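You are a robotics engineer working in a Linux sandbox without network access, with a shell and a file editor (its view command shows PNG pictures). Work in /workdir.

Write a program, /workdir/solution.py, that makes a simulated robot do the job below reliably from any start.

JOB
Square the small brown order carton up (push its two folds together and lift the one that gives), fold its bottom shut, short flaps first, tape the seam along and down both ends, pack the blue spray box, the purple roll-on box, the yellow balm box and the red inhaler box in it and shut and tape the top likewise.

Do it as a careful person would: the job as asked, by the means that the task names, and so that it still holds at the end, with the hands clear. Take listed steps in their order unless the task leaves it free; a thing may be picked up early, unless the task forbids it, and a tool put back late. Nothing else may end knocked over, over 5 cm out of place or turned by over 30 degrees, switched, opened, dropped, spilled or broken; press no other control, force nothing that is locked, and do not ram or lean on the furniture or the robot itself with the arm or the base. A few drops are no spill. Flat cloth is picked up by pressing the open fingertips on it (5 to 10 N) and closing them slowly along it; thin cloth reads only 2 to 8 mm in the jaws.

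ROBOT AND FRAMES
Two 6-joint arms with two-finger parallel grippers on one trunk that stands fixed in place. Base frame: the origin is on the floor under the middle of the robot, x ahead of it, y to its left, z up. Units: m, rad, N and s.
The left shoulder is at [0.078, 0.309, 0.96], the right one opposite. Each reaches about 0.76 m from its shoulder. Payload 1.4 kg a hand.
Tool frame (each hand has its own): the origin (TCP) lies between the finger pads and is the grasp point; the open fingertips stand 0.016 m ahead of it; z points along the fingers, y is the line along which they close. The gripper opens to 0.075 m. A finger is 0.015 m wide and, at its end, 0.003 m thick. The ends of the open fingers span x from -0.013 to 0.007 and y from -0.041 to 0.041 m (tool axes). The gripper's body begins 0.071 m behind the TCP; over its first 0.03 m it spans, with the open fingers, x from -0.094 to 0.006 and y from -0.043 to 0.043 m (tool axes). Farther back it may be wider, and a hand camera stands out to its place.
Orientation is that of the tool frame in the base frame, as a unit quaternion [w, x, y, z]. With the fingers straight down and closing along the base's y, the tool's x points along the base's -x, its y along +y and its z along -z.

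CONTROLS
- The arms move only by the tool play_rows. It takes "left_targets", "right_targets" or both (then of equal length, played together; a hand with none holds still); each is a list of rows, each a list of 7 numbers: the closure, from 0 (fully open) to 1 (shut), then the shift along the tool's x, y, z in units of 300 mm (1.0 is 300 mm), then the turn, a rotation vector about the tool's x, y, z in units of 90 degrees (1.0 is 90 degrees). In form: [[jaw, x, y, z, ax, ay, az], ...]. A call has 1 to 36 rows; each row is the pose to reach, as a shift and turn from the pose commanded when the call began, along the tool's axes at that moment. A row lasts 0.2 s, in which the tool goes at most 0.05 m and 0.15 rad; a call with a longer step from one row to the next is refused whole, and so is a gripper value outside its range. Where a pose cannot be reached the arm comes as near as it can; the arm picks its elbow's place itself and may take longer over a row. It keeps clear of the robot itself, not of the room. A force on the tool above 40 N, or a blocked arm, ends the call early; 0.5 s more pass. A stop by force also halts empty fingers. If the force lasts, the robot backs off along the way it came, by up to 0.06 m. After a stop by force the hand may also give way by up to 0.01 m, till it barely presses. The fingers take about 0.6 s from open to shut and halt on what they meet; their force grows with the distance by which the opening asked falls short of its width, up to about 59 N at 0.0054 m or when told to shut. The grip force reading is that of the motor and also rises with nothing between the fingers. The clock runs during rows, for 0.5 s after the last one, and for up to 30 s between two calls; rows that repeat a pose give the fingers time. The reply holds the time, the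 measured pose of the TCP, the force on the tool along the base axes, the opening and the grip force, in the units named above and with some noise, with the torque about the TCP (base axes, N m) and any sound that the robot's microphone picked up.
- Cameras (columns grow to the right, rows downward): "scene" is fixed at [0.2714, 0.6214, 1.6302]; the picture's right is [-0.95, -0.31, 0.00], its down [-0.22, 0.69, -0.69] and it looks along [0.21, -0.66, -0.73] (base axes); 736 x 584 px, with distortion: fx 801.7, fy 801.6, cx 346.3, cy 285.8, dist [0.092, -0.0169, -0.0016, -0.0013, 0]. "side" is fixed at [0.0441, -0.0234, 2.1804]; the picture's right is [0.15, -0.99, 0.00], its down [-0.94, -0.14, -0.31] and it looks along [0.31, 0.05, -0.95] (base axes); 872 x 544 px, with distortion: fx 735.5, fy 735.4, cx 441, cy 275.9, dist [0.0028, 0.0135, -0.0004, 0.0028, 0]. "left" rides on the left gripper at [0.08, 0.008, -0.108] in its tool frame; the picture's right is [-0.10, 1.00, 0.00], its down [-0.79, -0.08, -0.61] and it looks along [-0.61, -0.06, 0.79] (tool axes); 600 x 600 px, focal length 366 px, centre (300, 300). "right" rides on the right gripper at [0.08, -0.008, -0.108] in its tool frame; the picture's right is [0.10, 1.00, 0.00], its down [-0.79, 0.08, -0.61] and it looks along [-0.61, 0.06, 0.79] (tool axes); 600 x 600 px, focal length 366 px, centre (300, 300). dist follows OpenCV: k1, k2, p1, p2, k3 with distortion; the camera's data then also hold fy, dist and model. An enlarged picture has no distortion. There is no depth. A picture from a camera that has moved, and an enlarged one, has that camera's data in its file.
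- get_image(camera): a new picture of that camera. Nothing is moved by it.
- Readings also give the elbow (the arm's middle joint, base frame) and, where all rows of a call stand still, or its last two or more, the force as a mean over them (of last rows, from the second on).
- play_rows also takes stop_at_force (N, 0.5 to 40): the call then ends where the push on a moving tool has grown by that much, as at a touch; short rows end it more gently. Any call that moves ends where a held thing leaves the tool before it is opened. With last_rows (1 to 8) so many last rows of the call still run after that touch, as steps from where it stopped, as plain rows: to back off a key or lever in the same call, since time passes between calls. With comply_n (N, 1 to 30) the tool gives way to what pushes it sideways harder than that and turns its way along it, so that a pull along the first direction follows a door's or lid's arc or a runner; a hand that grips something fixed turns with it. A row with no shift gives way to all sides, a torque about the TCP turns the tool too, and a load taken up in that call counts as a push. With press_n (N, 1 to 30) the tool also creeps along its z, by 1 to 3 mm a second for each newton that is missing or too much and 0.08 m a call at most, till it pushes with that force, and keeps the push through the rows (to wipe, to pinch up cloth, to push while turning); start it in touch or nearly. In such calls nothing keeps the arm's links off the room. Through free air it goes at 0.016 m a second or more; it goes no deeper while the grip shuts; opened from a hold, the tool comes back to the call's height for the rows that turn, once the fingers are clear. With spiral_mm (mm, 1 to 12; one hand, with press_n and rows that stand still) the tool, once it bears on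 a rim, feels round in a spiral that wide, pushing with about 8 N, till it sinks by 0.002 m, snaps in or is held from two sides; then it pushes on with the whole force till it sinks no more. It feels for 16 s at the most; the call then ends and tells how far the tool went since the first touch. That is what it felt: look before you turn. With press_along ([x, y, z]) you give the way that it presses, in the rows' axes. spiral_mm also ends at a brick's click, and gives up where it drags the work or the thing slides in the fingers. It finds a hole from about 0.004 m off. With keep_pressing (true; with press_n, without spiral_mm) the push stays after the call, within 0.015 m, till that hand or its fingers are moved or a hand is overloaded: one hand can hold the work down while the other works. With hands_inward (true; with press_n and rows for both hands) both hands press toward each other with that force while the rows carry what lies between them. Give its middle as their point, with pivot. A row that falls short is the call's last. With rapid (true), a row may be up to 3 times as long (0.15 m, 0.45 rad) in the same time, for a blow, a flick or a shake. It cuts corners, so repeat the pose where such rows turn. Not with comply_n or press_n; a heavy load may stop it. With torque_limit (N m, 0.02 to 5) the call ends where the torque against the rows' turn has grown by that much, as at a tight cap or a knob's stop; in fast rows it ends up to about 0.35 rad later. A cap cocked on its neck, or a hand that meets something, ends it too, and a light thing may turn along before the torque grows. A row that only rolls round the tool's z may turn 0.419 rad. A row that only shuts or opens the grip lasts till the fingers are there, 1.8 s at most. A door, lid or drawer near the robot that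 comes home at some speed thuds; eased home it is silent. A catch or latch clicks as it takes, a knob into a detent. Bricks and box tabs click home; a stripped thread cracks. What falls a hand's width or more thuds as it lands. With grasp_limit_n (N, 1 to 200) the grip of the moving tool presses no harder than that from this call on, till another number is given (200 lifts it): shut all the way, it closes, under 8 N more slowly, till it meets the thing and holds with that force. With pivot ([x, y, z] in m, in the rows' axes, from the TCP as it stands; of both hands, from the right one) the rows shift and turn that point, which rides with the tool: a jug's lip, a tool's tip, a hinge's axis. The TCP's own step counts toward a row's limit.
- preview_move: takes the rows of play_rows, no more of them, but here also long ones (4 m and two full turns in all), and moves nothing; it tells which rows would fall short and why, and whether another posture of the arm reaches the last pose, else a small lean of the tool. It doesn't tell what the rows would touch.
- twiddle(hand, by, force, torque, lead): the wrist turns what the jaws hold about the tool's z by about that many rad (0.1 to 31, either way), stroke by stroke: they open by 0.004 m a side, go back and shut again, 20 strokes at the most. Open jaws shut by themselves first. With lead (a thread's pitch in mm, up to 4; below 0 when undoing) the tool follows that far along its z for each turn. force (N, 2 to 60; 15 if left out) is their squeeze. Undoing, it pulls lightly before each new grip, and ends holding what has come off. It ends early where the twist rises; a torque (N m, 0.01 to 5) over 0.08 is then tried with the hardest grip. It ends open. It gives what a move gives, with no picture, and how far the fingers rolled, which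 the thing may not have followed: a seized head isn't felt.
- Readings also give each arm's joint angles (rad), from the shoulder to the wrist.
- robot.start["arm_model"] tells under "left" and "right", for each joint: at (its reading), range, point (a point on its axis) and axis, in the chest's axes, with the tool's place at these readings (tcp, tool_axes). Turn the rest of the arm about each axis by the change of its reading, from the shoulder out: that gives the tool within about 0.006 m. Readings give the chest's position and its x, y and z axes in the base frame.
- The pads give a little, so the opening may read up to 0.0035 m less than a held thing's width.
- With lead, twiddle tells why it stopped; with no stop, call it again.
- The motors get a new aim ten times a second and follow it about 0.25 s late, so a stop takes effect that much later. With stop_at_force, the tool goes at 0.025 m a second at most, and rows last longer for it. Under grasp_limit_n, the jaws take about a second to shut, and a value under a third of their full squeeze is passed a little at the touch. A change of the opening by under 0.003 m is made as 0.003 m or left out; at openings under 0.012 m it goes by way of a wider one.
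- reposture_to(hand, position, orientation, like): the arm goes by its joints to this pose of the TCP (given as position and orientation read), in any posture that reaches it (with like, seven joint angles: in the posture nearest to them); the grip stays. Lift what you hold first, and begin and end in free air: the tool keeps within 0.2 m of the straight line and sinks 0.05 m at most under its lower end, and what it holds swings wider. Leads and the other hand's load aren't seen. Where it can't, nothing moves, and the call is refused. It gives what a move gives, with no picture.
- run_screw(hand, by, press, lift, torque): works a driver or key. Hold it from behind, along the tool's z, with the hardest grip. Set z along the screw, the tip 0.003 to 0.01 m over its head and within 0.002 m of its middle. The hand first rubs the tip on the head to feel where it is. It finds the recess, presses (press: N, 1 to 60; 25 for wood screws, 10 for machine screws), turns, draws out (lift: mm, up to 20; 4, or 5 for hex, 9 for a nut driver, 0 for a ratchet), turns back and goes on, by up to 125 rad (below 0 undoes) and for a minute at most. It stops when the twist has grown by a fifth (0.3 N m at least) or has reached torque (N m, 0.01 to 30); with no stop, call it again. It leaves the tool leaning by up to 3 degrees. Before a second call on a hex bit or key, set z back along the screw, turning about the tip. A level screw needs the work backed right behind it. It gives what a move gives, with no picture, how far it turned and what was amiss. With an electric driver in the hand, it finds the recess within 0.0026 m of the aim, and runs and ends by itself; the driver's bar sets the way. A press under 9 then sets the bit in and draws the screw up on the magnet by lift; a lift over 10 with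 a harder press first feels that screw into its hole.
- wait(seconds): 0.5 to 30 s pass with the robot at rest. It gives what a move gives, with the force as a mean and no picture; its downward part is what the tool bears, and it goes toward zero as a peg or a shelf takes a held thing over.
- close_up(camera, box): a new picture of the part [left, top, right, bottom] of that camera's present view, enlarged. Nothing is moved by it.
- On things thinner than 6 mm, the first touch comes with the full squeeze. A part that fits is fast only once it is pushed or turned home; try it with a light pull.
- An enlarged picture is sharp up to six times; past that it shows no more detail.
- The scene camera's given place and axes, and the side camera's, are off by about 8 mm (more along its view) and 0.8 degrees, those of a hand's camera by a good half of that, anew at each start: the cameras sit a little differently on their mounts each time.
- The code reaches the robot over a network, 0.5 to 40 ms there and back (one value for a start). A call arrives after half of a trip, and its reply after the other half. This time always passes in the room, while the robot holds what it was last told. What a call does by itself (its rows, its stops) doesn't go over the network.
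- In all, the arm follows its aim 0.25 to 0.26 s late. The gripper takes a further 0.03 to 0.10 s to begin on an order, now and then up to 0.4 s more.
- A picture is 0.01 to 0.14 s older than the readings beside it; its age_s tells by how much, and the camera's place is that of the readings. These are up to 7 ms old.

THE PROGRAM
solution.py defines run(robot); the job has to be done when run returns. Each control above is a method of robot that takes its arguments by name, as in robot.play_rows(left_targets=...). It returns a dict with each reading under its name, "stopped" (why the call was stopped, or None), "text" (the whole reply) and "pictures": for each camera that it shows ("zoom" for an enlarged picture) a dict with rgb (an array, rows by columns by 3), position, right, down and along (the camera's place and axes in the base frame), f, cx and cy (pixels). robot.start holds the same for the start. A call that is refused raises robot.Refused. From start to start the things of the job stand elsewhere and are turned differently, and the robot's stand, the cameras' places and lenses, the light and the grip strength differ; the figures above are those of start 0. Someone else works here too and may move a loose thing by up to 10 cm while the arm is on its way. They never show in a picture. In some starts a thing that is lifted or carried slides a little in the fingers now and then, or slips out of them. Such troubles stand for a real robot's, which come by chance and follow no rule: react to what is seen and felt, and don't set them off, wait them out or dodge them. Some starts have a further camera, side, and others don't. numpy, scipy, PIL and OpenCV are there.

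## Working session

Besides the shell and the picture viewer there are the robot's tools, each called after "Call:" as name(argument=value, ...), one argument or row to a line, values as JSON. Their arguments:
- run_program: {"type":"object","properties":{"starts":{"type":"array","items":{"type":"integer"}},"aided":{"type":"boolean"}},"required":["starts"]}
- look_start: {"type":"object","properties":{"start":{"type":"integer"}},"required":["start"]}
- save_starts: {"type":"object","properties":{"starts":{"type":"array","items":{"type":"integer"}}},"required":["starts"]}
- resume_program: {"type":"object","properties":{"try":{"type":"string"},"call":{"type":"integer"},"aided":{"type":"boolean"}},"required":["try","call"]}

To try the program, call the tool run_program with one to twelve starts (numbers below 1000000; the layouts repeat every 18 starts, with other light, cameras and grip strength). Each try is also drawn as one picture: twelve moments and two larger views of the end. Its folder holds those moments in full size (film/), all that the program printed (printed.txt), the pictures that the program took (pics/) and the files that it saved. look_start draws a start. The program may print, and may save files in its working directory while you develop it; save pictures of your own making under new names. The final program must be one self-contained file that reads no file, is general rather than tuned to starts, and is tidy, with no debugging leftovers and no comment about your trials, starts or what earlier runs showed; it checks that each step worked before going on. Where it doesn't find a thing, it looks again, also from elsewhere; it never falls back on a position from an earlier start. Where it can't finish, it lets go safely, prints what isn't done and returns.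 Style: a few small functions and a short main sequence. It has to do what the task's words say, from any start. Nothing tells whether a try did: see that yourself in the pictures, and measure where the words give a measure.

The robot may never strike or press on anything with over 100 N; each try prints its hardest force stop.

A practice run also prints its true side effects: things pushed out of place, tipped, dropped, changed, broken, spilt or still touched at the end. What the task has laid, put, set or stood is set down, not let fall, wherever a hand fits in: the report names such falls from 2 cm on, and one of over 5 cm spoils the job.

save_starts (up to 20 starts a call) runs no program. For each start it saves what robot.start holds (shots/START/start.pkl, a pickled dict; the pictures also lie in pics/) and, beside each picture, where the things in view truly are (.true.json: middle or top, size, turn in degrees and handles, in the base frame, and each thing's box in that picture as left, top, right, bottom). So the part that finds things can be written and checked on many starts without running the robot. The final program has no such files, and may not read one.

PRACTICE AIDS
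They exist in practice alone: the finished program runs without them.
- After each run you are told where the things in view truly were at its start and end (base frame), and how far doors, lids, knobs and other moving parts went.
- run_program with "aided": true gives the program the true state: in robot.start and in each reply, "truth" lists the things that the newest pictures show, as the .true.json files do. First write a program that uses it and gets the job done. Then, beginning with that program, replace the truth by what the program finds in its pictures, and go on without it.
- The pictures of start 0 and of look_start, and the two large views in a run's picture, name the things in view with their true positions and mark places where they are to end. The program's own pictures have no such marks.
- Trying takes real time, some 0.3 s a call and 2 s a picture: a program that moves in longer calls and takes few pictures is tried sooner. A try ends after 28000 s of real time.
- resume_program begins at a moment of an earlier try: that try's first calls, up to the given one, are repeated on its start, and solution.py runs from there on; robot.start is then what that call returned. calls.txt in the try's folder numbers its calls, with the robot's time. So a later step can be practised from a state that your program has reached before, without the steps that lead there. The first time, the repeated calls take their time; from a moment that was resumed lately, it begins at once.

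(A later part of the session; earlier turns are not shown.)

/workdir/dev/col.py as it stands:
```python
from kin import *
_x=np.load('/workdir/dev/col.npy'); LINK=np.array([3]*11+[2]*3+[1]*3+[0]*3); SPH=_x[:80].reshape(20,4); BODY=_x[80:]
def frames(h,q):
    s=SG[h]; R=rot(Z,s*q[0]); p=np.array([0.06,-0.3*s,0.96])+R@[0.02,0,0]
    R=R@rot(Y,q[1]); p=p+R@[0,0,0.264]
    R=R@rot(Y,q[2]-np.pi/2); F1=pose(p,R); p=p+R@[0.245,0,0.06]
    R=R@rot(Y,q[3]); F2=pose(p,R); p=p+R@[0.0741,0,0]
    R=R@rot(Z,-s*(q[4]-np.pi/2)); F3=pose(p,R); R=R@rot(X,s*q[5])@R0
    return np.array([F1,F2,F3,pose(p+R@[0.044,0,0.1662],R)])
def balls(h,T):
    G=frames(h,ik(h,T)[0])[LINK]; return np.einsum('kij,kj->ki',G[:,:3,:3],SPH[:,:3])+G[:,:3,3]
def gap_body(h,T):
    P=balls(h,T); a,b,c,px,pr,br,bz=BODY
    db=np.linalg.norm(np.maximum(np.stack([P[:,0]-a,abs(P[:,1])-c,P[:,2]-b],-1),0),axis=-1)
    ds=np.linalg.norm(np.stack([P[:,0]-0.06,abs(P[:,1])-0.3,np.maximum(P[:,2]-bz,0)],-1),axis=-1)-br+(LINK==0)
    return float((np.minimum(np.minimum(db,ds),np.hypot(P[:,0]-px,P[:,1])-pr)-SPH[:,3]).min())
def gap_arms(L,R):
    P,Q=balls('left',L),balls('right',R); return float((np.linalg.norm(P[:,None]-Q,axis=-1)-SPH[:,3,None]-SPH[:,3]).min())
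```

```bash
cd /workdir; cat dev/kin.py dev/vis.py dev/lib.py dev/ops.py
```

```text
import numpy as np
from scipy.spatial.transform import Rotation as Rot
X,Y,Z=np.eye(3)
def rot(axis,a): return Rot.from_rotvec(np.asarray(axis,float)/np.linalg.norm(axis)*a).as_matrix()
def unit(v): v=np.asarray(v,float); return v/np.linalg.norm(v)
def pose(p,R=np.eye(3)):
    T=np.eye(4);T[:3,:3]=R;T[:3,3]=p;return T
def inv(T): return pose(-T[:3,:3].T@T[:3,3],T[:3,:3].T)
def rv(R): return Rot.from_matrix(R).as_rotvec()
def q2R(q): return Rot.from_quat([q[1],q[2],q[3],q[0]]).as_matrix()
def R2q(R):
    x,y,z,w=Rot.from_matrix(R).as_quat(); return [float(w),float(x),float(y),float(z)]
def aim(z,x=None,y=None):
    z=unit(z)
    if y is None: y=np.cross(z,x)
    y=unit(y-z*(np.asarray(y)@z)); return np.column_stack([np.cross(y,z),y,z])
R0=np.array([[0,0,1],[0,1,0],[-1,0,0]],float)
SG={'left':-1,'right':1}
LO=np.array([-2.58309,-1.53589,0.03491,-1.53589,0.03491,-2.05949]);HI=np.array([3.01942,2.05949,3.05433,1.53589,3.10669,2.05949])
def q6(q7): return np.array([q7[0],q7[1],q7[3],q7[4],q7[5],q7[6]])
def q7(q): return [float(v) for v in [q[0],q[1],0,q[2],q[3],q[4],q[5]]]
def fk(h,q,pts=False):
    s=SG[h]; R=rot(Z,s*q[0]); p=np.array([0.06,-0.3*s,0.96])+R@[0.02,0,0]; P=[p]
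    R=R@rot(Y,q[1]); p=p+R@[0,0,0.264]; P.append(p)
    R=R@rot(Y,q[2]-np.pi/2); p=p+R@[0.245,0,0.06]; P.append(p)
    R=R@rot(Y,q[3]); p=p+R@[0.0741,0,0]; P.append(p)
    R=R@rot(Z,-s*(q[4]-np.pi/2))@rot(X,s*q[5])@R0
    T=pose(p+R@[0.044,0,0.1662],R)
    return (T,P) if pts else T
def ik(h,T):
    """all solutions with margin (rad; reach margin folded in through the elbow)"""
    s=SG[h]; R=T[:3,:3]; w=T[:3,3]-R@[0.044,0,0.1662]-[0.06,-0.3*s,0.96]
    out=[]
    for flip in (0,):
        az=np.arctan2(w[1],w[0])+flip*np.pi
        M=rot(Z,-az)@R@R0.T
        a=np.arcsin(np.clip(M[1,0],-1,1)); pitch=np.arctan2(-M[2,0],M[0,0]); roll=np.arctan2(-M[1,2],M[1,1])
        r=np.hypot(w[0],w[1])*(1-2*flip)-0.02-0.0741*np.cos(pitch); z=w[2]+0.0741*np.sin(pitch)
        l1,l2=0.264,np.hypot(0.245,0.06); d=np.hypot(r,z)
        c=(d*d-l1*l1-l2*l2)/(2*l1*l2); e=np.arccos(np.clip(c,-1,1))
        q2=np.arctan2(r,z)-np.arctan2(l2*np.sin(e),l1+l2*np.cos(e)); q3=e+np.arctan2(0.06,0.245)
        q4=(pitch-q2-q3+np.pi/2+np.pi)%(2*np.pi)-np.pi
        q=np.array([s*az,q2,q3,q4,np.pi/2-s*a,s*roll])
        m=min((q-LO).min(),(HI-q).min(),(l1+l2-d)*10)
        out.append((q,m))
    return out[0]
def jac(h,q):
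    T=fk(h,q); J=np.zeros((6,6))
    for j in range(6):
        d=np.zeros(6); d[j]=1e-5; U=fk(h,q+d); J[:,j]=np.r_[U[:3,3]-T[:3,3],rv(U[:3,:3]@T[:3,:3].T)]/1e-5
    return J
import numpy as np, cv2
from kin import *
from scipy.optimize import least_squares
from scipy.ndimage import map_coordinates
def campose(pic): return pose(pic['position'],Rot.from_matrix(np.column_stack([pic['right'],pic['down'],pic['along']])).as_matrix())
def project(pic,P,T=None):
    T=campose(pic) if T is None else T
    c=(np.asarray(P,float)-T[:3,3])@T[:3,:3]; u=c[...,:2]/c[...,2:]
    if 'dist' in pic:
        k1,k2,p1,p2,k3=pic['dist']; x,y=u[...,0],u[...,1]; r=x*x+y*y; g=1+k1*r+k2*r*r+k3*r**3
        u=np.stack([x*g+2*p1*x*y+p2*(r+2*x*x),y*g+p1*(r+2*y*y)+2*p2*x*y],-1)
    return u*[pic['f'],pic.get('fy',pic['f'])]+[pic['cx']-0.5,pic['cy']-0.5]
def rays(pic,uv,T=None):
    T=campose(pic) if T is None else T
    uv=np.asarray(uv,float).reshape(-1,1,2)
    K=np.array([[pic['f'],0,pic['cx']-0.5],[0,pic.get('fy',pic['f']),pic['cy']-0.5],[0,0,1]])
    u=cv2.undistortPoints(uv,K,np.asarray(pic.get('dist',np.zeros(5)),float)).reshape(-1,2)
    return np.c_[u,np.ones(len(u))]@T[:3,:3].T
def onplane(pic,uv,z,T=None):
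    T=campose(pic) if T is None else T
    d=rays(pic,uv,T); return T[:3,3]+d*((z-T[2,3])/d[:,2])[:,None]
def nudge(T,x): return pose(T[:3,3]+x[:3],Rot.from_rotvec(x[3:6]).as_matrix()@T[:3,:3])
def loadpic(base):
    import json
    p={k:(np.array(v) if isinstance(v,list) else v) for k,v in json.load(open(base+'.json')).items()}; p['rgb']=cv2.imread(base+'.png')[...,::-1].copy(); return p
def ortho(pic,O,U,V,ur,vr,res=0.0005,T=None,grid=0.01):
    u=np.arange(ur[0],ur[1],res); v=np.arange(vr[1],vr[0],-res); P=np.asarray(O)+u[None,:,None]*np.asarray(U)+v[:,None,None]*np.asarray(V)
    m=project(pic,P,T).astype(np.float32); im=cv2.remap(pic['rgb'],m[...,0],m[...,1],cv2.INTER_CUBIC)[...,::-1].copy()
    if grid:
        for a in np.arange(np.ceil(ur[0]/grid),ur[1]/grid):
            for c in np.arange(np.ceil(vr[0]/grid),vr[1]/grid):
                cv2.circle(im,(int(round((a*grid-ur[0])/res)),int(round((vr[1]-c*grid)/res))),2 if a%5==0 and c%5==0 else 0,(0,255,255) if a or c else (255,0,0),-1)
    return im
import numpy as np, pickle, cv2, time, os
from kin import *
from vis import *
np.set_printoptions(precision=4,suppress=True,linewidth=200)
H=('left','right')
DEAD=np.array([0.006,0.020,0.017,0.013,0.013,0.013]); BIAS=np.array([0,-0.002,-0.004,0,0,0]); KP=np.array([80,80,80,10,10,10.])
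rad=np.radians
def down(yaw=0.0,tilt=0.0):
    return rot(Z,yaw)@rot(Y,-tilt)@np.diag([-1.,1,-1])
def lerp(A,B,t): return pose(A[:3,3]+(B[:3,3]-A[:3,3])*t,A[:3,:3]@Rot.from_rotvec(rv(A[:3,:3].T@B[:3,:3])*t).as_matrix())
def gap(A,B): return np.linalg.norm(B[:3,3]-A[:3,3]),np.linalg.norm(rv(A[:3,:3].T@B[:3,:3]))
def tip(p,R,off=(0,0,0.016)): return pose(np.asarray(p,float)-R@np.asarray(off,float),R)
def shift(T,d): return pose(T[:3,3]+d,T[:3,:3])
def line(A,Bs,v=0.03,w=0.11):
    out=[]
    if isinstance(Bs,np.ndarray): Bs=[Bs]
    for B in Bs:
        d,a=gap(A,B); n=int(max(1,np.ceil(d/v-1e-6),np.ceil(a/w-1e-6)))
        out+=[lerp(A,B,(k+1)/n) for k in range(n)]; A=B
    return out
class Bot:
    def __init__(s,robot):
        s.robot=robot; s.r=robot.start; s.n=0
        s.cmd={h:s.at(h) for h in H}; s.want=dict(s.cmd); s.lead={h:np.zeros(6) for h in H}; s.sag={h:np.zeros(6) for h in H}; s.load={h:None for h in H}; s.push={h:None for h in H}
        s.jaw={h:float(np.clip(1-s.r[h+'_opening']/0.075,0,1)) if s.r[h+'_gripper_force']<3 else 1.0 for h in H}; s.cams=robot.start.get('pictures'); s.states={}; s.tr={}
    def dump(s,name,**kw):
        pickle.dump(dict(cmd=s.cmd,want=s.want,lead=s.lead,sag=s.sag,jaw=s.jaw,cams=s.cams,n=s.n,load=s.load,push=s.push,tr=s.tr,kw=kw),open(f'st_{name}.pkl','wb')); print('== state',name,'call',s.n)
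    def restore(s,run,name):
        d=pickle.load(open(f'/workdir/runs/{run}/st_{name}.pkl','rb')); kw=d.pop('kw'); s.__dict__.update(d); return kw
    def at(s,h): return pose(s.r[h+'_position'],q2R(s.r[h+'_orientation']))
    def q(s,h): return q6(s.r[h+'_joint angles'])
    def F(s,h): return np.array(s.r[h+'_contact_force'])
    def call(s,name,**kw):
        r=getattr(s.robot,name)(**kw); s.n+=1
        if 'left_position' in r: s.r=r
        return r
    def send(s,cmds,jaws,**kw):
        n=max(len(p) for p in cmds.values())
        for i in range(0,n,36):
            a={}
            for h,p in cmds.items():
                p=(list(p)+[p[-1]]*n)[i:min(n,i+36)]; C=inv(s.cmd[h]); j=jaws.get(h,s.jaw[h]); s.jaw[h]=j
                a[h+'_targets']=[[float(j)]+[float(v) for v in list((C@T)[:3,3]/0.3)+list(rv((C@T)[:3,:3])/(np.pi/2))] for T in p]
                s.cmd[h]=p[-1]
            r=s.call('play_rows',**a,**kw)
            if r['stopped']:
                print('STOP',s.n,r['stopped'])
                for h in cmds: s.cmd[h]=s.want[h]=s.at(h); s.lead[h]=np.zeros(6); s.sag[h]=np.zeros(6)
                return r
            extra=[l for l in r['text'].split('\n') if not l.startswith(('t:','left_','right_','chest','stops so far','left joints allow','right joints allow'))]
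            if extra: print('   NOTE',s.n,extra)
            if 'out of reach' in r['text'] and getattr(s,'strict',True): raise RuntimeError('fell short')
        return r
    def bend(s,h,q):
        R=fk(h,q)[:3,:3]; w=np.zeros(6)
        if s.load[h] is not None: f=s.load[h][0]*Z; w+=np.r_[f,np.cross(R@s.load[h][1],f)]
        if s.push[h] is not None: f=np.asarray(s.push[h][0],float); w+=np.r_[f,np.cross(R@s.push[h][1],f)]
        return jac(h,q).T@w/KP
    def press(s,h,F,at=(0,0,0.016),T=None,n=3):
        F0=np.zeros(3) if s.push[h] is None else s.push[h][0]; A=s.want[h]; T=A if T is None else T; cmds=[]; qp=ik(h,A)[0]
        for k in range(1,n+1):
            s.push[h]=(F0+(np.asarray(F)-F0)*k/n,np.asarray(at)); s.want[h]=lerp(A,T,k/n); q=ik(h,s.want[h])[0]
            s.lead[h]=np.clip(s.lead[h]+4*(q-qp),-DEAD,DEAD); qp=q
            cmds+=line(cmds[-1] if cmds else s.cmd[h],s.target(h,q),0.045,0.14)
        return s.send({h:cmds},{})
    def target(s,h,q): return fk(h,np.clip(q+s.lead[h]+BIAS+s.sag[h]+s.bend(h,q),LO+0.005,HI-0.005))
    def play(s,paths,jaws={},**kw):
        n=max(len(p) for p in paths.values()); cmds={h:[] for h in paths}; last={h:s.cmd[h] for h in paths}; qp={h:ik(h,s.want[h])[0] for h in paths}; worst={h:(1,0) for h in paths}
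        for k in range(n):
            new={}
            for h,p in paths.items():
                T=p[min(k,len(p)-1)]; q,m=ik(h,T); s.want[h]=T
                if m<worst[h][0]: worst[h]=(m,q)
                s.lead[h]=np.clip(s.lead[h]+4*(q-qp[h]),-DEAD,DEAD); qp[h]=q; new[h]=s.target(h,q)
            m=int(max(max(np.ceil(gap(last[h],new[h])[0]/0.048),np.ceil(gap(last[h],new[h])[1]/0.145),1) for h in paths))
            for h in paths: cmds[h]+=[lerp(last[h],new[h],(i+1)/m) for i in range(m)]
            last=new
        for h in paths:
            if worst[h][0]<-0.02: raise RuntimeError(f'reach {h} {worst[h]}')
        return s.send(cmds,jaws,**kw)
    def go(s,left=None,right=None,v=0.03,w=0.11,jl=None,jr=None,**kw):
        paths={h:line(s.want[h],B,v,w) for h,B in zip(H,(left,right)) if B is not None}
        jaws={h:j for h,j in zip(H,(jl,jr)) if j is not None}
        for h in jaws:
            if h not in paths: paths[h]=[s.want[h]]
        return s.play(paths,jaws,**kw)
    def settle(s,hs,n=2):
        for _ in range(n):
            for h in hs:
                e=ik(h,s.want[h])[0]-s.q(h); e[abs(e)<0.0025]=0
                s.lead[h]=np.where(e!=0,np.sign(e)*DEAD,s.lead[h]) if False else s.lead[h]
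                rev=(e*s.lead[h]<0)
                s.lead[h]=np.where(rev,np.sign(e)*DEAD*0.8,s.lead[h]); s.sag[h]=s.sag[h]+np.where(rev,0.5,1)*e
            s.play({h:[s.want[h]] for h in hs})
    def learn(s,hs,gain=0.8,cap=0.03):
        for h in hs:
            q=ik(h,s.want[h])[0]; e=q-s.q(h); e[abs(e)<0.002]=0; new=s.sag[h]+gain*e
            d=np.linalg.norm(jac(h,q)[:3]@new); s.sag[h]=new*min(1,cap/max(d,1e-9))
    def track(s,cap=0.04,n=1,**kw):
        hs=[h for h in H if kw.get(h) is not None]; s.go(**kw)
        for i in range(n):
            s.learn(hs,cap=cap)
            if i<n-1: s.play({h:[s.want[h]] for h in hs})
    def relax(s,*hs):
        for h in hs: s.sag[h]=np.zeros(6)
    def jmove(s,left=None,right=None,**kw):
        paths={}
        for h,B in zip(H,(left,right)):
            if B is None: continue
            a=ik(h,s.want[h])[0]; c,m=ik(h,B)
            if m<0: print('  !! jmove reach',h,m,c)
            P=[fk(h,a+(c-a)*t) for t in np.linspace(0,1,21)]; G=np.array([gap(u,v) for u,v in zip(P,P[1:])]).max(0)*20; n=int(max(1,np.ceil(G[0]/0.04),np.ceil(G[1]/0.13)))
            paths[h]=[fk(h,a+(c-a)*(k+1)/n) for k in range(n)]; s.sag[h]=np.zeros(6)
        return s.play(paths,**kw)
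    def err(s,h):
        A=s.at(h);C=s.want[h]; return (A[:3,3]-C[:3,3])*1000,np.degrees(rv(A[:3,:3]@C[:3,:3].T))
    def show(s,tag='',hs=H):
        print(s.n,tag,' | '.join('%s e%s%s F%s op%.1f'%(h[0],s.err(h)[0].round(0),s.err(h)[1].round(0),s.F(h).round(0),s.r[h+'_opening']*1000) for h in hs).replace('. ',' ').replace('.]',']').replace('  ',' '))
    def pic(s,c,name=None):
        r=s.call('get_image',camera=c); s.note(r)
        if name: save(name,r['pictures'][c])
        return r['pictures'][c]
    def note(s,r):
        s.now={t['name'].replace('small brown order ','').replace('carton ',''):t for t in r.get('truth',[])}; s.tr.update(s.now)
    def state(s,tag=''):
        t=s.now; c=t.get('carton',{})
        print('  T',tag,c.get('centre'),c.get('yaw'),c.get('tilt'),' '.join('%s%.0f'%(''.join(w[0] for w in k.split()),v['now']) for k,v in sorted(t.items()) if 'now' in v and abs(v['now'])>2.5 and k not in ('back wall',)))
    def zoom(s,cam,P,half=0.12,name=None):
        pic=s.cams[cam]; P=np.asarray(P)
        u=project(pic,P); h,w=pic['rgb'].shape[:2]; r=half*pic['f']/np.linalg.norm(pic['position']-P)
        r=min(r,h/2-1); rx=min(r*w/h,w/2-1); cx=np.clip(u[0],rx,w-rx); cy=np.clip(u[1],r,h-r)
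        res=s.call('close_up',camera=cam,box=[int(cx-rx),int(cy-r),int(cx+rx),int(cy+r)]); z=res['pictures']['zoom']; s.note(res)
        if name: save(name,z)
        return z
def save(name,pic):
    cv2.imwrite(f'my_{name}.png',pic['rgb'][...,::-1]); pickle.dump(pic,open(f'my_{name}.pkl','wb'))
def wrench(b,h):
    """external joint torques beyond the friction band"""
    e=b.q(h)-ik(h,b.cmd[h])[0]+BIAS
    return KP*e
def touch(b,hs,dirn=-Z,far=0.04,step=0.004,lim=0.007):
    """step along dirn until each hand lags by lim; returns measured poses"""
    done={}; base={h:float((b.want[h][:3,3]-b.at(h)[:3,3])@dirn) for h in hs}
    for k in range(int(far/step)):
        mv={h:shift(b.want[h],dirn*step) for h in hs if h not in done}
        if not mv: break
        b.go(**mv)
        for h in mv:
            lag=float((b.want[h][:3,3]-b.at(h)[:3,3])@dirn)
            if lag>lim+max(0,base[h]): done[h]=b.at(h)
    for h in hs: print('   touch',h,(done[h]@[0,0,0.016,1])[:3] if h in done else None,b.F(h))
    return done
from lib import *
def chuck(c,u,pitch,beta=rad(62),half=0.1035):
    w=np.cross(Z,u); m=w*np.cos(pitch)-Z*np.sin(pitch)
    return tip(c-half*u,aim(u*np.sin(beta)+m*np.cos(beta),x=-u*np.cos(beta)+m*np.sin(beta)))
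def yawv(a): return np.array([np.cos(rad(a)),np.sin(rad(a)),0])
from col import *
def hd(deg,pitch): return down(rad(deg),rad(90-pitch))
class Top:
    """mouth of the standing carton: c centre at short-hinge height, seam heading"""
    def __init__(s,c,head): s.c=np.array(c,float); s.h=head; s.d=yawv(head); s.n=yawv(head-90)
    def P(s,a,n,z): return s.c+a*s.d+n*s.n+z*Z
    def short(s,sg,ang,r,out=0.002):
        a=rad(ang); return s.P(sg*(0.1-r*np.sin(a)+out*np.cos(a)),0,r*np.cos(a)+out*np.sin(a))
    def long(s,sg,ang,r,out=0.002,a0=0):
        a=rad(ang); return s.P(a0,sg*(0.075-r*np.sin(a)+out*np.cos(a)),0.004+r*np.cos(a)+out*np.sin(a))
```

```bash
cd /workdir; cat dev/fit.py dev/sph.py dev/col.py dev/mock.py dev/lay.py dev/gun.py dev/t5.py dev/c3.py
```

```text
from kin import *
from vis import *
import itertools
rad=np.radians
TABLE=0.74; LONG,WIDE,THICK,FLAP,SLOT=0.2,0.15,0.0035,0.076,0.003; WALL=(0.106,0.098)
def panels(T,fold,flaps):
    """12 panels: centres, axes, half sizes. flaps[0] at +z end, flaps[1] at -z end; wall order -y,+x,+y,-x"""
    sides=[LONG*X,WIDE*np.array([np.cos(fold),np.sin(fold),0])]; C=[];R=[];S=[]
    for k in range(4):
        s=1 if k<2 else -1; e=s*unit(sides[k%2]); out=np.cross(e,Z); mid=s*sides[1-k%2]/2*(1 if k%2 else -1)+out*THICK/2; w=np.linalg.norm(sides[k%2])/2; h=WALL[k%2]/2
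        C.append(mid); R.append(np.column_stack([e,Z,out])); S.append([w,h,THICK/2])
        for end,z in enumerate((Z,-Z)):
            a=flaps[end][k]; v=z*np.cos(a)-out*np.sin(a)
            C.append(mid+z*h+v*FLAP/2); R.append(np.column_stack([e,v,np.cross(e,v)])); S.append([w-SLOT,FLAP/2,THICK/2])
    return np.array(C)@T[:3,:3].T+T[:3,3],T[:3,:3]@np.array(R),np.array(S)
def flat(x,y,yaw,fold=rad(2)):
    u=rot(Z,yaw)@X
    return pose([x,y,TABLE+THICK+WIDE*np.sin(fold)/2],np.column_stack([u,Z,np.cross(u,Z)]))
def edge_samples(S,step=0.006):
    K=[];P=[];A=[]
    for k,s in enumerate(S):
        for ax in range(3):
            n=int(2*s[ax]/step)
            for sg in itertools.product((-1,1),repeat=2):
                if n<2: continue
                p=np.tile(np.insert(sg,ax,0)*s,(n,1)); p[:,ax]=((np.arange(n)+0.5)/n*2-1)*s[ax]*0.96; K+=[k]*n; P.append(p); A+=[ax]*n
    return np.array(K),np.concatenate(P),np.array(A)
def place(M,K,P): return M[0][K]+np.einsum('nij,nj->ni',M[1][K],P)
def hits(M,o,d):
    """distance along rays d from o to the first panel (inf where none)"""
    O=np.einsum('kji,kj->ki',M[1],o-M[0]); D=np.einsum('kji,nj->nki',M[1],d); D=np.where(abs(D)<1e-9,1e-9,D)
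    a,b=(-M[2]-O)/D,(M[2]-O)/D; near=np.minimum(a,b).max(2); far=np.maximum(a,b).min(2)
    return np.where((near<far)&(far>0),near,np.inf).min(1)
def outline(M,pic,T,step=0.006):
    K,P,A=edge_samples(M[2],step); W=place(M,K,P); o=T[:3,3]; v=W-o; n=np.cross(M[1][K,:,A],v); n/=np.linalg.norm(n,axis=1)[:,None]+1e-12
    n*=np.sign(((W-M[0][K])*n).sum(1))[:,None]; u=project(pic,W,T); h,w=pic['rgb'].shape[:2]
    ok=(v@T[:3,2]>0.03)&(u>4).all(1)&(u[:,0]<w-5)&(u[:,1]<h-5); K,P,W,v,n,u=(a[ok] for a in (K,P,W,v,n,u))
    ok=np.isinf(hits(M,o,v+n*0.0002))&np.isinf(hits(M,o,v+n*3*np.linalg.norm(v,axis=1)[:,None]/pic['f'])); K,P,W,n,u,A=K[ok],P[ok],W[ok],n[ok],u[ok],None
    m=n@T[:3,:2]; return K,P,u,m/np.linalg.norm(m,axis=1)[:,None]
def smooth(pic):
    if '_im' not in pic: pic['_im']=cv2.GaussianBlur(pic['rgb'].astype(np.float32),(0,0),0.7)
    return pic['_im']
def ramp(x,a,b): return np.clip((x-a)/(b-a),0,1)
def brown(c):
    r,g,b=np.moveaxis(c,-1,0)+6; rg=(r-g)/(r+g); gb=(g-b)/(g+b)
    return ramp(rg,0.02,0.06)*ramp(rg,0.30,0.24)*ramp(gb,0.05,0.11)*ramp(gb,0.48,0.38)*ramp(r,30,45)
def seek(pic,u,n,reach,colour=brown):
    """offset along n (px) of the nearest clear step out of the colour; nan where none"""
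    s=np.arange(-reach-4,reach+4.1,0.5); g=(u[:,None]+s[None,:,None]*n[:,None]).astype(np.float32)
    c=cv2.remap(smooth(pic),g[...,0],g[...,1],cv2.INTER_LINEAR,borderMode=cv2.BORDER_REPLICATE); f=colour(c); cs=np.cumsum(f,1)
    i=np.arange(8,len(s)-8); step=(2*cs[:,i]-cs[:,i-7]-cs[:,i+7])/7; k=(step*(1-0.4*abs(s[i])/reach)).argmax(1); r=np.arange(len(u)); j=i[k]
    win=c[r[:,None],j[:,None]+np.arange(-7,8)]; ci,co=win[:,:3].mean(1),win[:,-3:].mean(1); d=ci-co; d-=0.8*d.mean(1)[:,None]
    al=np.clip(np.einsum('nkc,nc->nk',win-co[:,None],d)/(((ci-co)*d).sum(1)[:,None]+1e-6),-0.1,1.1)
    grey=(co.max(1)<75)&(np.ptp(co,axis=1)<0.17*co.max(1)+3)
    return np.where((step[r,k]>0.6)&~grey,s[j]-3.75+al.sum(1)*0.5,np.nan)
def fit(model,x0,sigma,pics,reaches=(24,12,6,3,3),colour=brown,info=None):
    """model(x) -> (panels, camera poses)"""
    x=np.array(x0,float)
    for reach in reaches:
        M,Ts=model(x); obs=[]; total=0
        for pic,T in zip(pics,Ts):
            K,P,u,n=outline(M,pic,T); off=seek(pic,u,n,reach,colour) if len(u) else np.zeros(0); ok=~np.isnan(off); total+=len(u); obs.append((K[ok],P[ok],u[ok]+off[ok,None]*n[ok],n[ok]))
        def res(x):
            M,Ts=model(x); return np.concatenate([((project(pic,place(M,K,P),T)-u)*n).sum(1) for pic,T,(K,P,u,n) in zip(pics,Ts,obs)])
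        for _ in range(4):
            r=res(x); J=np.column_stack([(res(x+1e-3*e)-r)/1e-3 for e in np.diag(sigma)]); w=1/(1+(r/(reach/4))**2)/max(reach/2,1.5)**2
            x=x-sigma*np.linalg.solve(J.T@(J*w[:,None])+np.eye(len(x)),J.T@(w*r)+(x-x0)/sigma)
    r=res(x)
    if info is not None: info.update(r=r,total=total,cov=np.linalg.inv(J.T@(J*w[:,None])+np.eye(len(x)))*np.outer(sigma,sigma),obs=obs)
    return x,(abs(r)<1.5).sum()/max(total,1)
def draw(pic,M,T,im=None,col=(255,0,0)):
    im=pic['rgb'][...,::-1].copy() if im is None else im
    for p in outline(M,pic,T,0.003)[2]: cv2.circle(im,(int(round(p[0])),int(round(p[1]))),1,col,-1)
    return im
# conservative sphere cover of the arm hulls, for quick searches
from solid import *
from t5 import *
from ops import *
def chain(a,b,r0,r1,n): return [np.r_[np.array(a)+(np.array(b)-a)*t,r0+(r1-r0)*t] for t in np.linspace(0,1,n)]
def toolsph(op):
    S=[]
    for s in (-1,1):
        S+=chain([0,s*op/2,0.01],[-0.008,s*(op/2+0.008),-0.05],0.007,0.018,4)+chain([-0.03,s*(op/2+0.005),-0.035],[-0.08,s*(op/2+0.01),-0.06],0.012,0.016,3)
    for x in (-0.075,-0.044,-0.012):
        for y in (-0.028,0.028): S.append([x,y,-0.086,0.022])
    S+=chain([-0.044,0,-0.11],[-0.044,0,-0.17],0.035,0.035,3)+chain([0.0,0,-0.112],[0.082,0,-0.112],0.018,0.022,4)
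    return np.array(S)
LS=[(2,np.array(chain([-0.015,0,0],[0.015,0,0],0.04,0.04,2))),(1,np.array(chain([0.074,0,0.05],[0.074,0,0.075],0.038,0.038,2)+chain([0,0,0],[0.05,0,0.03],0.04,0.04,2))),(0,np.array(chain([0,0,0.04],[0.23,0,0.06],0.042,0.034,7)))]
_t={}
def mv(S,T): return np.c_[S[:,:3]@T[:3,:3].T+T[:3,3],S[:,3]]
def arm(h,T,op=0.0):
    q,m=ik(h,T); F=frames(h,q)
    if op not in _t: _t[op]=toolsph(op)
    P=fk(h,q,True)[1]
    return np.concatenate([mv(_t[op],F[3])]+[mv(S,F[l]) for l,S in LS]+[np.array(chain(P[0],P[1],0.045,0.04,5))]),m
GS=np.array([[0.037,0.0085,0,0.06],[0.135,-0.04,0,0.034],[0.095,-0.02,0,0.04]]+chain([-0.035,-0.017,0],[-0.14,-0.017,0],0.02,0.02,5))
def sep(A,B): return (np.linalg.norm(A[...,:,None,:3]-B[:,:3],axis=-1)-A[...,:,None,3]-B[:,3]).min((-1,-2))
def to_body(P):
    a_,b_,c_,px,pr,br,bz=BODY
    return min((np.hypot(P[:,0]-px,P[:,1])-pr-P[:,3]).min(),(np.linalg.norm(np.maximum(np.stack([P[:,0]-a_,abs(P[:,1])-c_,P[:,2]-b_],-1),0),axis=-1)-P[:,3]).min())
from kin import *
_x=np.load('/workdir/dev/col.npy'); LINK=np.array([3]*11+[2]*3+[1]*3+[0]*3); SPH=_x[:80].reshape(20,4); BODY=_x[80:]
def frames(h,q):
    s=SG[h]; R=rot(Z,s*q[0]); p=np.array([0.06,-0.3*s,0.96])+R@[0.02,0,0]
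    R=R@rot(Y,q[1]); p=p+R@[0,0,0.264]
    R=R@rot(Y,q[2]-np.pi/2); F1=pose(p,R); p=p+R@[0.245,0,0.06]
    R=R@rot(Y,q[3]); F2=pose(p,R); p=p+R@[0.0741,0,0]
    R=R@rot(Z,-s*(q[4]-np.pi/2)); F3=pose(p,R); R=R@rot(X,s*q[5])@R0
    return np.array([F1,F2,F3,pose(p+R@[0.044,0,0.1662],R)])
def balls(h,T):
    G=frames(h,ik(h,T)[0])[LINK]; return np.einsum('kij,kj->ki',G[:,:3,:3],SPH[:,:3])+G[:,:3,3]
def gap_body(h,T):
    P=balls(h,T); a,b,c,px,pr,br,bz=BODY
    db=np.linalg.norm(np.maximum(np.stack([P[:,0]-a,abs(P[:,1])-c,P[:,2]-b],-1),0),axis=-1)
    ds=np.linalg.norm(np.stack([P[:,0]-0.06,abs(P[:,1])-0.3,np.maximum(P[:,2]-bz,0)],-1),axis=-1)-br+(LINK==0)
    return float((np.minimum(np.minimum(db,ds),np.hypot(P[:,0]-px,P[:,1])-pr)-SPH[:,3]).min())
def gap_arms(L,R):
    P,Q=balls('left',L),balls('right',R); return float((np.linalg.norm(P[:,None]-Q,axis=-1)-SPH[:,3,None]-SPH[:,3]).min())
"""dry run: python3 dev/mock.py START [run state]  (perfect kinematics, frozen pictures)"""
import sys,pickle,runpy,os,copy; sys.path.insert(0,'/workdir/dev')
from sph import *
class Mock:
    class Refused(Exception): pass
    def __init__(s,n,st=None):
        s.start=pickle.load(open(f'/workdir/shots/{n}/start.pkl','rb')); s.t=0; s.calls=0; s.worst={}
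        import json,glob
        s.truth=list({t['name']:t for f in glob.glob(f'/workdir/shots/{n}/pics/*.true.json') for t in (lambda d:d if isinstance(d,list) else d['things'])(json.load(open(f)))}.values())
        s.T={h:pose(s.start[h+'_position'],q2R(s.start[h+'_orientation'])) for h in H}; s.j={h:0 for h in H}
        if st: d=pickle.load(open(f'/workdir/runs/{st[0]}/st_{st[1]}.pkl','rb')); s.T=dict(d['cmd']); s.j=d['jaw']; s.truth=list(d['tr'].values())
        s.start={**s.start,**s.read(),'truth':s.truth}
    def read(s):
        r=dict(t=s.t,stopped=None,text='t: 0'); s.calls+=1
        for h in H: r.update({h+'_position':list(s.T[h][:3,3]),h+'_orientation':R2q(s.T[h][:3,:3]),h+'_joint angles':q7(ik(h,s.T[h])[0]),h+'_contact_force':[0,0,0],h+'_ft_torque':[0,0,0],h+'_opening':0.075*(1-s.j[h]),h+'_gripper_force':0})
        return r
    def play_rows(s,**kw):
        rows={h:kw[h+'_targets'] for h in H if h+'_targets' in kw}; T0=dict(s.T); n=len(next(iter(rows.values()))); assert n<=36
        for k in range(n):
            for h,R in rows.items():
                r=R[k]; T=T0[h]@pose(np.array(r[1:4])*0.3,Rot.from_rotvec(np.array(r[4:7])*np.pi/2).as_matrix()); d,a=gap(s.T[h],T); assert d<=0.05 and a<=0.15,(h,d,a); s.T[h]=T; s.j[h]=r[0]
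            if k%2==0 or k==n-1:
                A={h:arm(h,s.T[h],round(0.075*(1-s.j[h]),2)) for h in H}
                for key,v in (('arms',sep(A['left'][0],A['right'][0])),('bodyL',gap_body('left',s.T['left'])),('bodyR',gap_body('right',s.T['right'])),('reachL',A['left'][1]),('reachR',A['right'][1])):
                    if v<s.worst.get(key,(9,))[0]: s.worst[key]=(round(float(v),3),s.calls)
        s.t+=0.2*n+0.5; return s.read()
    def get_image(s,camera): return {'pictures':{camera:s.start['pictures'].get(camera)},'truth':s.truth,'text':'','stopped':None}
    def close_up(s,camera,box): return {'pictures':{'zoom':s.start['pictures'][camera]},'truth':s.truth,'text':'','stopped':None}
    def wait(s,seconds): s.t+=seconds; return s.read()
if __name__=='__main__':
    m=Mock(int(sys.argv[1]),sys.argv[2:4] or None); os.makedirs('/tmp/mock',exist_ok=True); os.chdir('/tmp/mock')
    import io,contextlib; out=io.StringIO()
    try:
        with contextlib.redirect_stdout(out): runpy.run_path('/workdir/solution.py')['run'](m)
    except Exception: print(out.getvalue()[-600:]); raise
    if os.environ.get('V'): print(out.getvalue())
    print('ok t=%.0f calls=%d'%(m.t,m.calls),m.worst)
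from fit import *; import json,glob,pickle
OFF={0:(0,-.05),1:(0,-.1),2:(-.1,-.05),7:(-.1,-.05),3:(-.1,0),5:(-.1,0),4:(0,0),6:(0,0),10:(0,0),15:(0,0),9:(-.1,-.15),11:(-.05,-.1),12:(-.05,-.1),13:(0,-.15),14:(-.05,-.05),16:(-.05,-.05),17:(-.05,-.05)}
def truth(n):
    t=truth0(n)
    if 'carton' not in t:
        v=np.array(t['back wall']['centre'])-t['back bottom flap']['centre']; u=unit(np.cross(v*[1,1,0],Z)); t['carton']=dict(centre=np.array(t['back wall']['centre'])-0.15*u,yaw=np.degrees(np.arctan2(u[1],u[0])))
    return t
def truth0(n):
    return {t['name'].replace('small brown order ','').replace('carton ',''):t for f in glob.glob(f'/workdir/shots/{n}/pics/*.true.json') for t in (lambda d:d if isinstance(d,list) else d['things'])(json.load(open(f)))}
def rect(c,yaw,a,b): return np.array(c)[:2]+np.array([[a,b],[-a,b],[-a,-b],[a,-b]])/2@rot(Z,rad(yaw))[:2,:2].T
if __name__=='__main__':
  ims=[]
  for n in range(18):
    t=truth(n); im=np.full((330,480,3),255,np.uint8); px=lambda P:np.round(np.c_[(0.5-np.asarray(P)[:,1])*370,(0.9-np.asarray(P)[:,0])*370]).astype(np.int32)
    if n in OFF: o=np.array(OFF[n]); cv2.fillPoly(im,[px(np.array([[.325,-.62],[.84,-.62],[.84,.345],[.325,.345]])+o)],(200,230,200)); cv2.fillPoly(im,[px(np.array([[.642,-.09],[.835,-.09],[.835,.33],[.642,.33]])+o)],(180,180,180)); cv2.fillPoly(im,[px(rect(np.array([.549,-.521])+o,10,.307,.125))],(0,100,255))
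    else: print({k:(v['centre'],v['yaw']) for k,v in t.items() if k in('leaflet','red tape gun','brown gift tray')})
    for g in np.arange(-0.7,0.9,0.1): cv2.polylines(im,[px([[g,-1],[g,1]]),px([[-1,g],[1,g]])],0,(150,150,150) if abs(g)<0.01 or abs(g-.4)<.01 else (225,225,225))
    k=t['carton']; c=np.array(k['centre'])+0.075*rot(Z,rad(k['yaw']))@X; cv2.fillPoly(im,[px(rect(c,k['yaw'],.35,.256))],(110,160,200))
    for name,col in (('blue spray box',(255,80,0)),('purple roll-on box',(160,0,130)),('yellow balm box',(0,210,230)),('red inhaler box',(0,0,230))):
        if name in t: b=t[name]; cv2.fillPoly(im,[px(rect(b['centre'],b['yaw'],.128,.082 if b['centre'][2]<.77 else .035))],col)
    cv2.fillPoly(im,[px(rect([0.05,0],0,.24,.8))],(90,90,90))
    for y in (.3,-.3): cv2.circle(im,tuple(px([[.06,y]])[0]),int(.5*370),(255,150,150))
    cv2.putText(im,str(n),(5,25),0,0.9,(0,0,0),2); ims.append(im)
  cv2.imwrite('/workdir/v/a.png',np.vstack([np.hstack((ims+[im*0]*2)[i:i+4]) for i in range(0,20,4)]))
from lib import *
ROLLER=np.array([0.1415,-0.0505,0]); 
def gunpose(t): return pose(t['centre'],rot(Z,rad(t['yaw'])))
def gripT(a=-0.06,tilt=20,dz=-0.006): return pose([a,-0.017,dz],down(0,rad(tilt)))
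def gun_at(P,n,d,phi):
    """gun pose with roller centre at P; n surface normal, d travel direction; phi contact direction in gun frame"""
    # gun frame at phi=-90: a=-d, b=n
    c=np.cross(-d,n); R=np.column_stack([-d,n,c])@rot(Z,-rad(phi+90))
    return pose(P-R@ROLLER,R)
from gun import *
from ops import yawv
from col import *
def gun_on(P,d,gam): return gun_at(P,Z,d,gam-90)
def grip(rev,tau,a=-0.06):
    return pose([a,-0.017,-0.006],rot(Y,-rad(tau))@down(np.pi*rev))
def path(c,d,zt,g0=85,g1=45):
    L=0.1035+0.012
    return [(c-L*d+(zt-0.045)*Z,g0),(c-L*d+(zt+0.012)*Z,g0-10),(c+(zt+0.012)*Z,60),(c+L*d+(zt+0.012)*Z,g1),(c+L*d+(zt-0.045)*Z,g1-5),(c+L*d+(zt-0.045)*Z,g1+10)]
if __name__=='__main__':
  for rev,tau in ((0,20),(0,40),(0,55),(1,0),(1,25)):
    print('rev',rev,'tau',tau); G=grip(rev,tau)
    for x in (0.36,0.42,0.48,0.54):
        row=''
        for y in (0.05,-0.05,-0.15,-0.25,-0.35):
            ok=[]
            for h in range(-180,180,10):
                m=min(ik('right',gun_on(P,yawv(h),g)@G)[1] for zt in (0.925,0.85) for P,g in path(np.array([x,y,0]),yawv(h),zt))
                if m>0.02: ok.append(h)
            runs=[]
            for h in ok:
                if runs and runs[-1][1]==h-10: runs[-1][1]=h
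                else: runs.append([h,h])
            row+='%-22s'%(' '.join('%d..%d'%tuple(r) for r in runs) or '-')
        print('  ',x,row)
def true_gun(t):
    e=np.array(t['handles'][0])-t['centre']; h=yawv(t['yaw']); g=np.arctan2(e[2],-(e@h))+rad(10.9); a=np.cos(g)*h-np.sin(g)*Z
    b=np.sin(g)*h+np.cos(g)*Z; c=np.cross(a,b); r=np.arcsin(np.clip(np.cos(rad(t['tilt']))/max(np.cos(g),0.2),-1,1)); b=b*np.cos(r)+c*np.sin(-r)*np.sign(1)
    return pose(t['centre'],np.column_stack([a,b,np.cross(a,b)])),np.degrees(g)
from fit import *; from col import frames; import pickle,sys
np.set_printoptions(precision=2,suppress=True,linewidth=200)
def grav(h,q):
    # rough gravity torque per joint
    def U(q):
        T,P=fk(h,q,True); return 9.81*(1.0*(P[0]+P[1])[2]/2+1.0*(P[1][2]+P[2][2])/2+0.45*(P[2]+P[3])[2]/2+0.75*(T@[-0.04,0,-0.1,1])[2])
    return np.array([(U(q+1e-4*e)-U(q))/1e-4 for e in np.eye(6)])
runs=['058_start3','058_start4']; D=[]
for i,r in enumerate(runs):
    for o in pickle.load(open(f'/workdir/runs/{r}/P.pkl','rb')):
        o['i']=i; o['a']=2*i+(o['h']=='right'); o['g']=grav(o['h'],o['q']); o['W']=np.linalg.cholesky(np.linalg.inv(o['cov']*0.3**2+np.diag([0.0004**2]*3+[0.001**2]*3))).T
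        o['F']=fk(o['h'],o['q']); o['J']=jac(o['h'],o['q']); D.append(o)
print('fk vs read',np.abs([np.r_[(o['F'][:3,3]-o['at'][:3,3])*1000,np.degrees(rv(o['F'][:3,:3]@o['at'][:3,:3].T))] for o in D]).max(0))
def sk(v): return np.cross(np.eye(3),v)
def solve(feats,verbose=True):
    cols={}; rows=[]
    for o in D:
        p=o['T0'][:3,3]; y=np.r_[o['T'][:3,3]-p,rv(o['T'][:3,:3]@o['T0'][:3,:3].T)]; J=o['J'].copy(); J[:3]+=np.cross(J[3:].T,p-o['F'][:3,3]).T; R=o['at'][:3,:3]; f={}
        for j in range(6):
            f[('off',o['a'],j)]=J[:,j]*0.03
            if 'flex' in feats: f[('flex',0,j)]=-J[:,j]*o['g'][j]*0.01
            if 'flexa' in feats: f[('flexa',o['a'],j)]=-J[:,j]*o['g'][j]*0.01
            if 'play' in feats: f[('play',0,j)]=-J[:,j]*np.tanh(o['g'][j]/0.1)*0.01
            if 'dir' in feats: f[('dir',0,j)]=-J[:,j]*np.sign(o['q'][j]-o['q0'][j])*0.01
            if 'gain' in feats: f[('gain',o['a'],j)]=J[:,j]*(o['q'][j]-[0,0.3,1.5,1,1.57,0][j])*0.01
            if 'sin' in feats: f[('sin',o['a'],j)]=J[:,j]*np.sin(o['q'][j])*0.01; f[('cos',o['a'],j)]=J[:,j]*np.cos(o['q'][j])*0.01
        for j in range(3):
            f[('camp',o['a'],j)]=np.r_[R[:,j],0,0,0]*0.003; f[('camr',o['a'],j)]=np.r_[0,0,0,R[:,j]]*0.006
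            if 'base' in feats: f[('basep',o['a'],j)]=np.r_[np.eye(3)[j],0,0,0]*0.003; f[('baser',o['a'],j)]=np.r_[np.cross(np.eye(3)[j],p-[0.06,0.3*(1-2*(o['a']%2)),0.96]),np.eye(3)[j]]*0.01
        f[('obj',o['i'],0)]=np.r_[X,0,0,0]*0.0005; f[('obj',o['i'],1)]=np.r_[Y,0,0,0]*0.0005; f[('obj',o['i'],2)]=np.r_[np.cross(Z,p-[0.44,-0.17,0]),Z]*0.004; f[('tab',0,0)]=np.r_[Z,0,0,0]*0.001
        for k in f: cols.setdefault(k,len(cols))
        rows.append((f,y,o['W']))
    A=np.zeros((len(D),6,len(cols)))
    for a,(f,y,W) in zip(A,rows):
        for k,v in f.items(): a[:,cols[k]]=v
    Yv=np.array([r[1] for r in rows]); W=np.array([r[2] for r in rows]); w=np.ones(len(D))
    for _ in range(6):
        B=(W@A*w[:,None,None]).reshape(-1,len(cols)); x=np.linalg.solve(B.T@B+np.eye(len(cols)),B.T@(np.einsum('nij,nj->ni',W,Yv)*w[:,None]).ravel()); e=Yv-A@x; chi=np.linalg.norm(np.einsum('nij,nj->ni',W,e),axis=1)/6**.5; w=1/np.sqrt(1+(chi/2)**2)
    et=np.array([v[:3]+np.cross(v[3:],o['at'][:3,3]-o['T0'][:3,3]) for v,o in zip(e,D)])
    print(feats,'chi med %.2f'%np.median(chi),'tcp rms',np.sqrt((et**2).mean(0))*1000,'rot',np.degrees(np.sqrt((e[:,3:]**2).mean(0))))
    if verbose:
        sc=dict(off=np.degrees(.03),flex=10,flexa=10,play=np.degrees(.01),dir=np.degrees(.01),gain=1,camp=3,camr=np.degrees(.006),basep=3,baser=np.degrees(.01),obj=1,tab=1,sin=.573,cos=.573)
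        for n,a in sorted({k[:2] for k in cols}): print('   ',n,a,np.array([x[cols[(n,a,j)]] for j in range(6) if (n,a,j) in cols])*sc[n])
    return e
if __name__=='__main__':
    for f in ((),('flex',),('play',),('dir',),('gain',),('base',),('sin',),('flex','play','dir'),('flexa',),('flex','play','dir','gain'),('flex','play','dir','base')): solve(f,False)
    solve(('flex','play','dir'))
```

```bash
cd /workdir; for r in 026 036; do echo "#### $r"; cat runs/${r}_start3/solution.py; done; cat runs/058_start3/solution.py
```

```text
#### 026
import sys; sys.path.insert(0,'/workdir/dev')
from lib import *
def run(robot):
    b=Bot(robot); b.restore('019_start3','y')
    c=np.array([0.406,-0.142,0.7435]); u=rot(Z,rad(-109))@X; w=np.cross(Z,u); a=rad(-109)
    R=aim(w*np.sin(rad(35))-Z*np.cos(rad(35)),x=-u); p=c-0.119*w-0.06*u
    b.go(left=shift(b.want['left'],0.1*Z-0.06*u)); b.jmove(left=tip(p-0.05*w+0.09*Z-0.03*u,R)); b.go(left=[tip(p-0.02*w+0.03*Z,R),tip(p+0.008*Z,R)],v=0.01); b.go(left=tip(p-0.016*Z,R),v=0.004); b.show('pin'); b.pic('side','a'); b.state()
    def P(th,r=0.11): return c+0.1*u+r*(np.cos(rad(th))*u+np.sin(rad(th))*Z)
    def V(th,t,out=0.005):
        return tip(P(th,0.122)+0.02*w+out*(np.sin(rad(th))*u-np.cos(rad(th))*Z),rot(w,rad(t))@down(a+np.pi/2,rad(10)))
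    b.go(right=V(75,30,0.04))
    for th,t in ((75,30),(100,30),(120,30),(130,30),(140,30)):
        b.go(right=V(th,t),v=0.005); b.show(th); b.pic('side'); b.state()
    b.dump('x')
    b.call('wait',seconds=20)
    b.pic('side','b'); b.state()
    b.go(right=[V(th,30) for th in (130,120,110,100,90,80,70)],v=0.01); b.go(right=V(70,30,0.05)); b.pic('side'); b.state()
    b.call('wait',seconds=10); b.pic('side'); b.state()
    b.dump('y')
#### 036
import sys; sys.path.insert(0,'/workdir/dev')
from ops import *
c=np.array([0.414,-0.142,0.8185]); yaw=-104
def K(p,yaw,th=0): return pose(p,rot(Z,rad(yaw))@rot(X,rad(-th)))
def G(depth=0.038,pitch=0,dz=0,g=38):
    z=Y*np.cos(rad(g))+X*np.sin(rad(g)); R=aim(z*np.cos(rad(pitch))-Z*np.sin(rad(pitch)),x=np.cross(Z,z))
    return pose(np.array([0.01,-0.129+0.038,0.0765+dz])+(depth-0.038)*z,R)
K0=K(c,yaw); goal=np.array([0.41,-0.09,0.869])
pre=[K0@G(0.0,20,0.10),K0@G(-0.035,20,0.07),K0@G(-0.035,18,0.018)]; ins=[K0@G(0.0,14,0.012),K0@G(0.038,12,0.008)]
turn=[K(c+0.035*Z,yaw,12)@G(),K((0.39,-0.11,0.895),-90,30)@G(),K((0.39,-0.09,0.91),-70,60)@G(),K(goal+0.02*Z,-55,90)@G()]
def run(robot):
    b=Bot(robot); b.restore('026_start3','y'); u=yawv(yaw); w=np.cross(Z,u)
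    T=b.want['left']; b.go(left=[shift(T,0.03*Z),shift(T,0.05*Z-0.03*w),shift(T,0.1*Z-0.04*w),shift(T,0.22*Z-0.02*w)],right=shift(b.want['right'],0.12*u+0.08*Z),v=0.015)
    b.jmove(left=pre[0],jaws={'left':0.0}); b.go(left=pre[1:]); b.show('pre',['left']); b.pic('left','l')
    b.go(left=ins,v=0.008); b.show('in',['left']); b.pic('side','b'); b.state()
    b.go(jl=1.0); b.show('shut',['left']); b.pic('side'); b.state()
    for T in turn: b.go(left=T,v=0.015); b.show('',['left']); b.pic('side'); b.state()
    b.go(left=K(goal,-55,90)@G(),v=0.005); b.show('down',['left']); b.pic('side','d'); b.state()
    b.go(jl=0.4); T=b.want['left']; b.go(left=shift(T,-0.05*T[:3,2]+0.04*Z),v=0.01); b.pic('scene'); b.state(); print({k:v['centre'] for k,v in b.now.items() if 'wall' in k})
    b.dump('y')
if __name__=='__main__':
    for T in pre+ins+turn: print(T[:3,3].round(3),round(ik('left',T)[1],2),round(gap_body('left',T),3))
import sys; sys.path.insert(0,'/workdir/dev')
from sph import *
CAM={h:pose([0.08,0.008*s,-0.108],aim([-0.61,-0.06*s,0.79],x=[-0.1*s,1,0])) for h,s in (('left',1),('right',-1))}
PARK={'left':pose([0.22,0.52,1.05],hd(50,75)),'right':pose([0.22,-0.53,1.04],hd(-55,65))}
def clear(h,T,xl):
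    A,m=arm(h,T,0.075); A=A[:-5]
    lf=(A[:,0]+A[:,3]<xl+(A[:,2]-0.74)*0.6-0.02)|(A[:,1]+A[:,3]<-0.13)
    return m>0.06 and (A[:,2]-A[:,3]).min()>0.86 and lf.all() and gap_body(h,T)>0.04
def poses(h,c,xl,n,q0,seed):
    r=np.random.default_rng(seed); out=[]
    while len(out)<n:
        el=r.uniform(32,88); az=r.uniform(0,360); v=yawv(az)*np.cos(rad(el))+Z*np.sin(rad(el)); p=c+v*r.uniform(0.27,0.42)
        C=pose(p,aim(-v+r.normal(0,0.1,3),x=r.normal(size=3))); T=C@inv(CAM[h])
        if clear(h,T,xl) and project(dict(f=366,cx=300,cy=300),c,C)[1]<290: out.append(ik(h,T)[0])
    seq=[]; q=q0
    while out:
        out.sort(key=lambda u:np.abs(u-q).max())
        for i,u in enumerate(out):
            if all(clear(h,fk(h,q+(u-q)*t),xl) for t in np.linspace(0.15,1,8)): q=out.pop(i); seq.append(q); break
        else: break
    return seq
def run(robot):
    b=Bot(robot); b.note(robot.start); k=b.now['carton']; u=yawv(k['yaw']); c=np.array(k['centre'])+0.075*u; xl=0.542; D=[]
    b.jmove(**PARK)
    for h in H:
        seq=poses(h,c,xl,30,ik(h,PARK[h])[0],1); print(h,len(seq)); qs=[]
        for q in seq:
            q0=b.q(h); b.jmove(**{h:fk(h,q)}); p=b.pic(h); D.append(dict(h=h,pic=p,q=b.q(h),q0=q0,at=b.at(h),cmd=b.cmd[h],truth=b.now.get('carton'),F=b.F(h))); qs.append(q)
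        b.go(**{h:shift(b.want[h],0.03*Z)}) if ik(h,shift(b.want[h],0.03*Z))[1]>0 else None
        for q in qs[::-1][1:]+[ik(h,PARK[h])[0]]:
            a=ik(h,b.want[h])[0]; e=ik(h,PARK[h])[0]
            if all(clear(h,fk(h,a+(e-a)*t),xl) for t in np.linspace(0.1,0.9,9)): break
            b.jmove(**{h:fk(h,q)})
        b.jmove(**{h:PARK[h]})
    pickle.dump(dict(D=D,k=k,scene=b.pic('scene')),open('D.pkl','wb'))
if __name__=='__main__':
    for h in H:
        t=time.time(); s=poses(h,np.array([0.372,-0.218,0.742]),0.542,30,ik(h,PARK[h])[0],1); print(len(s),time.time()-t,np.min(s,0),np.max(s,0),clear(h,PARK[h],0.542))
```

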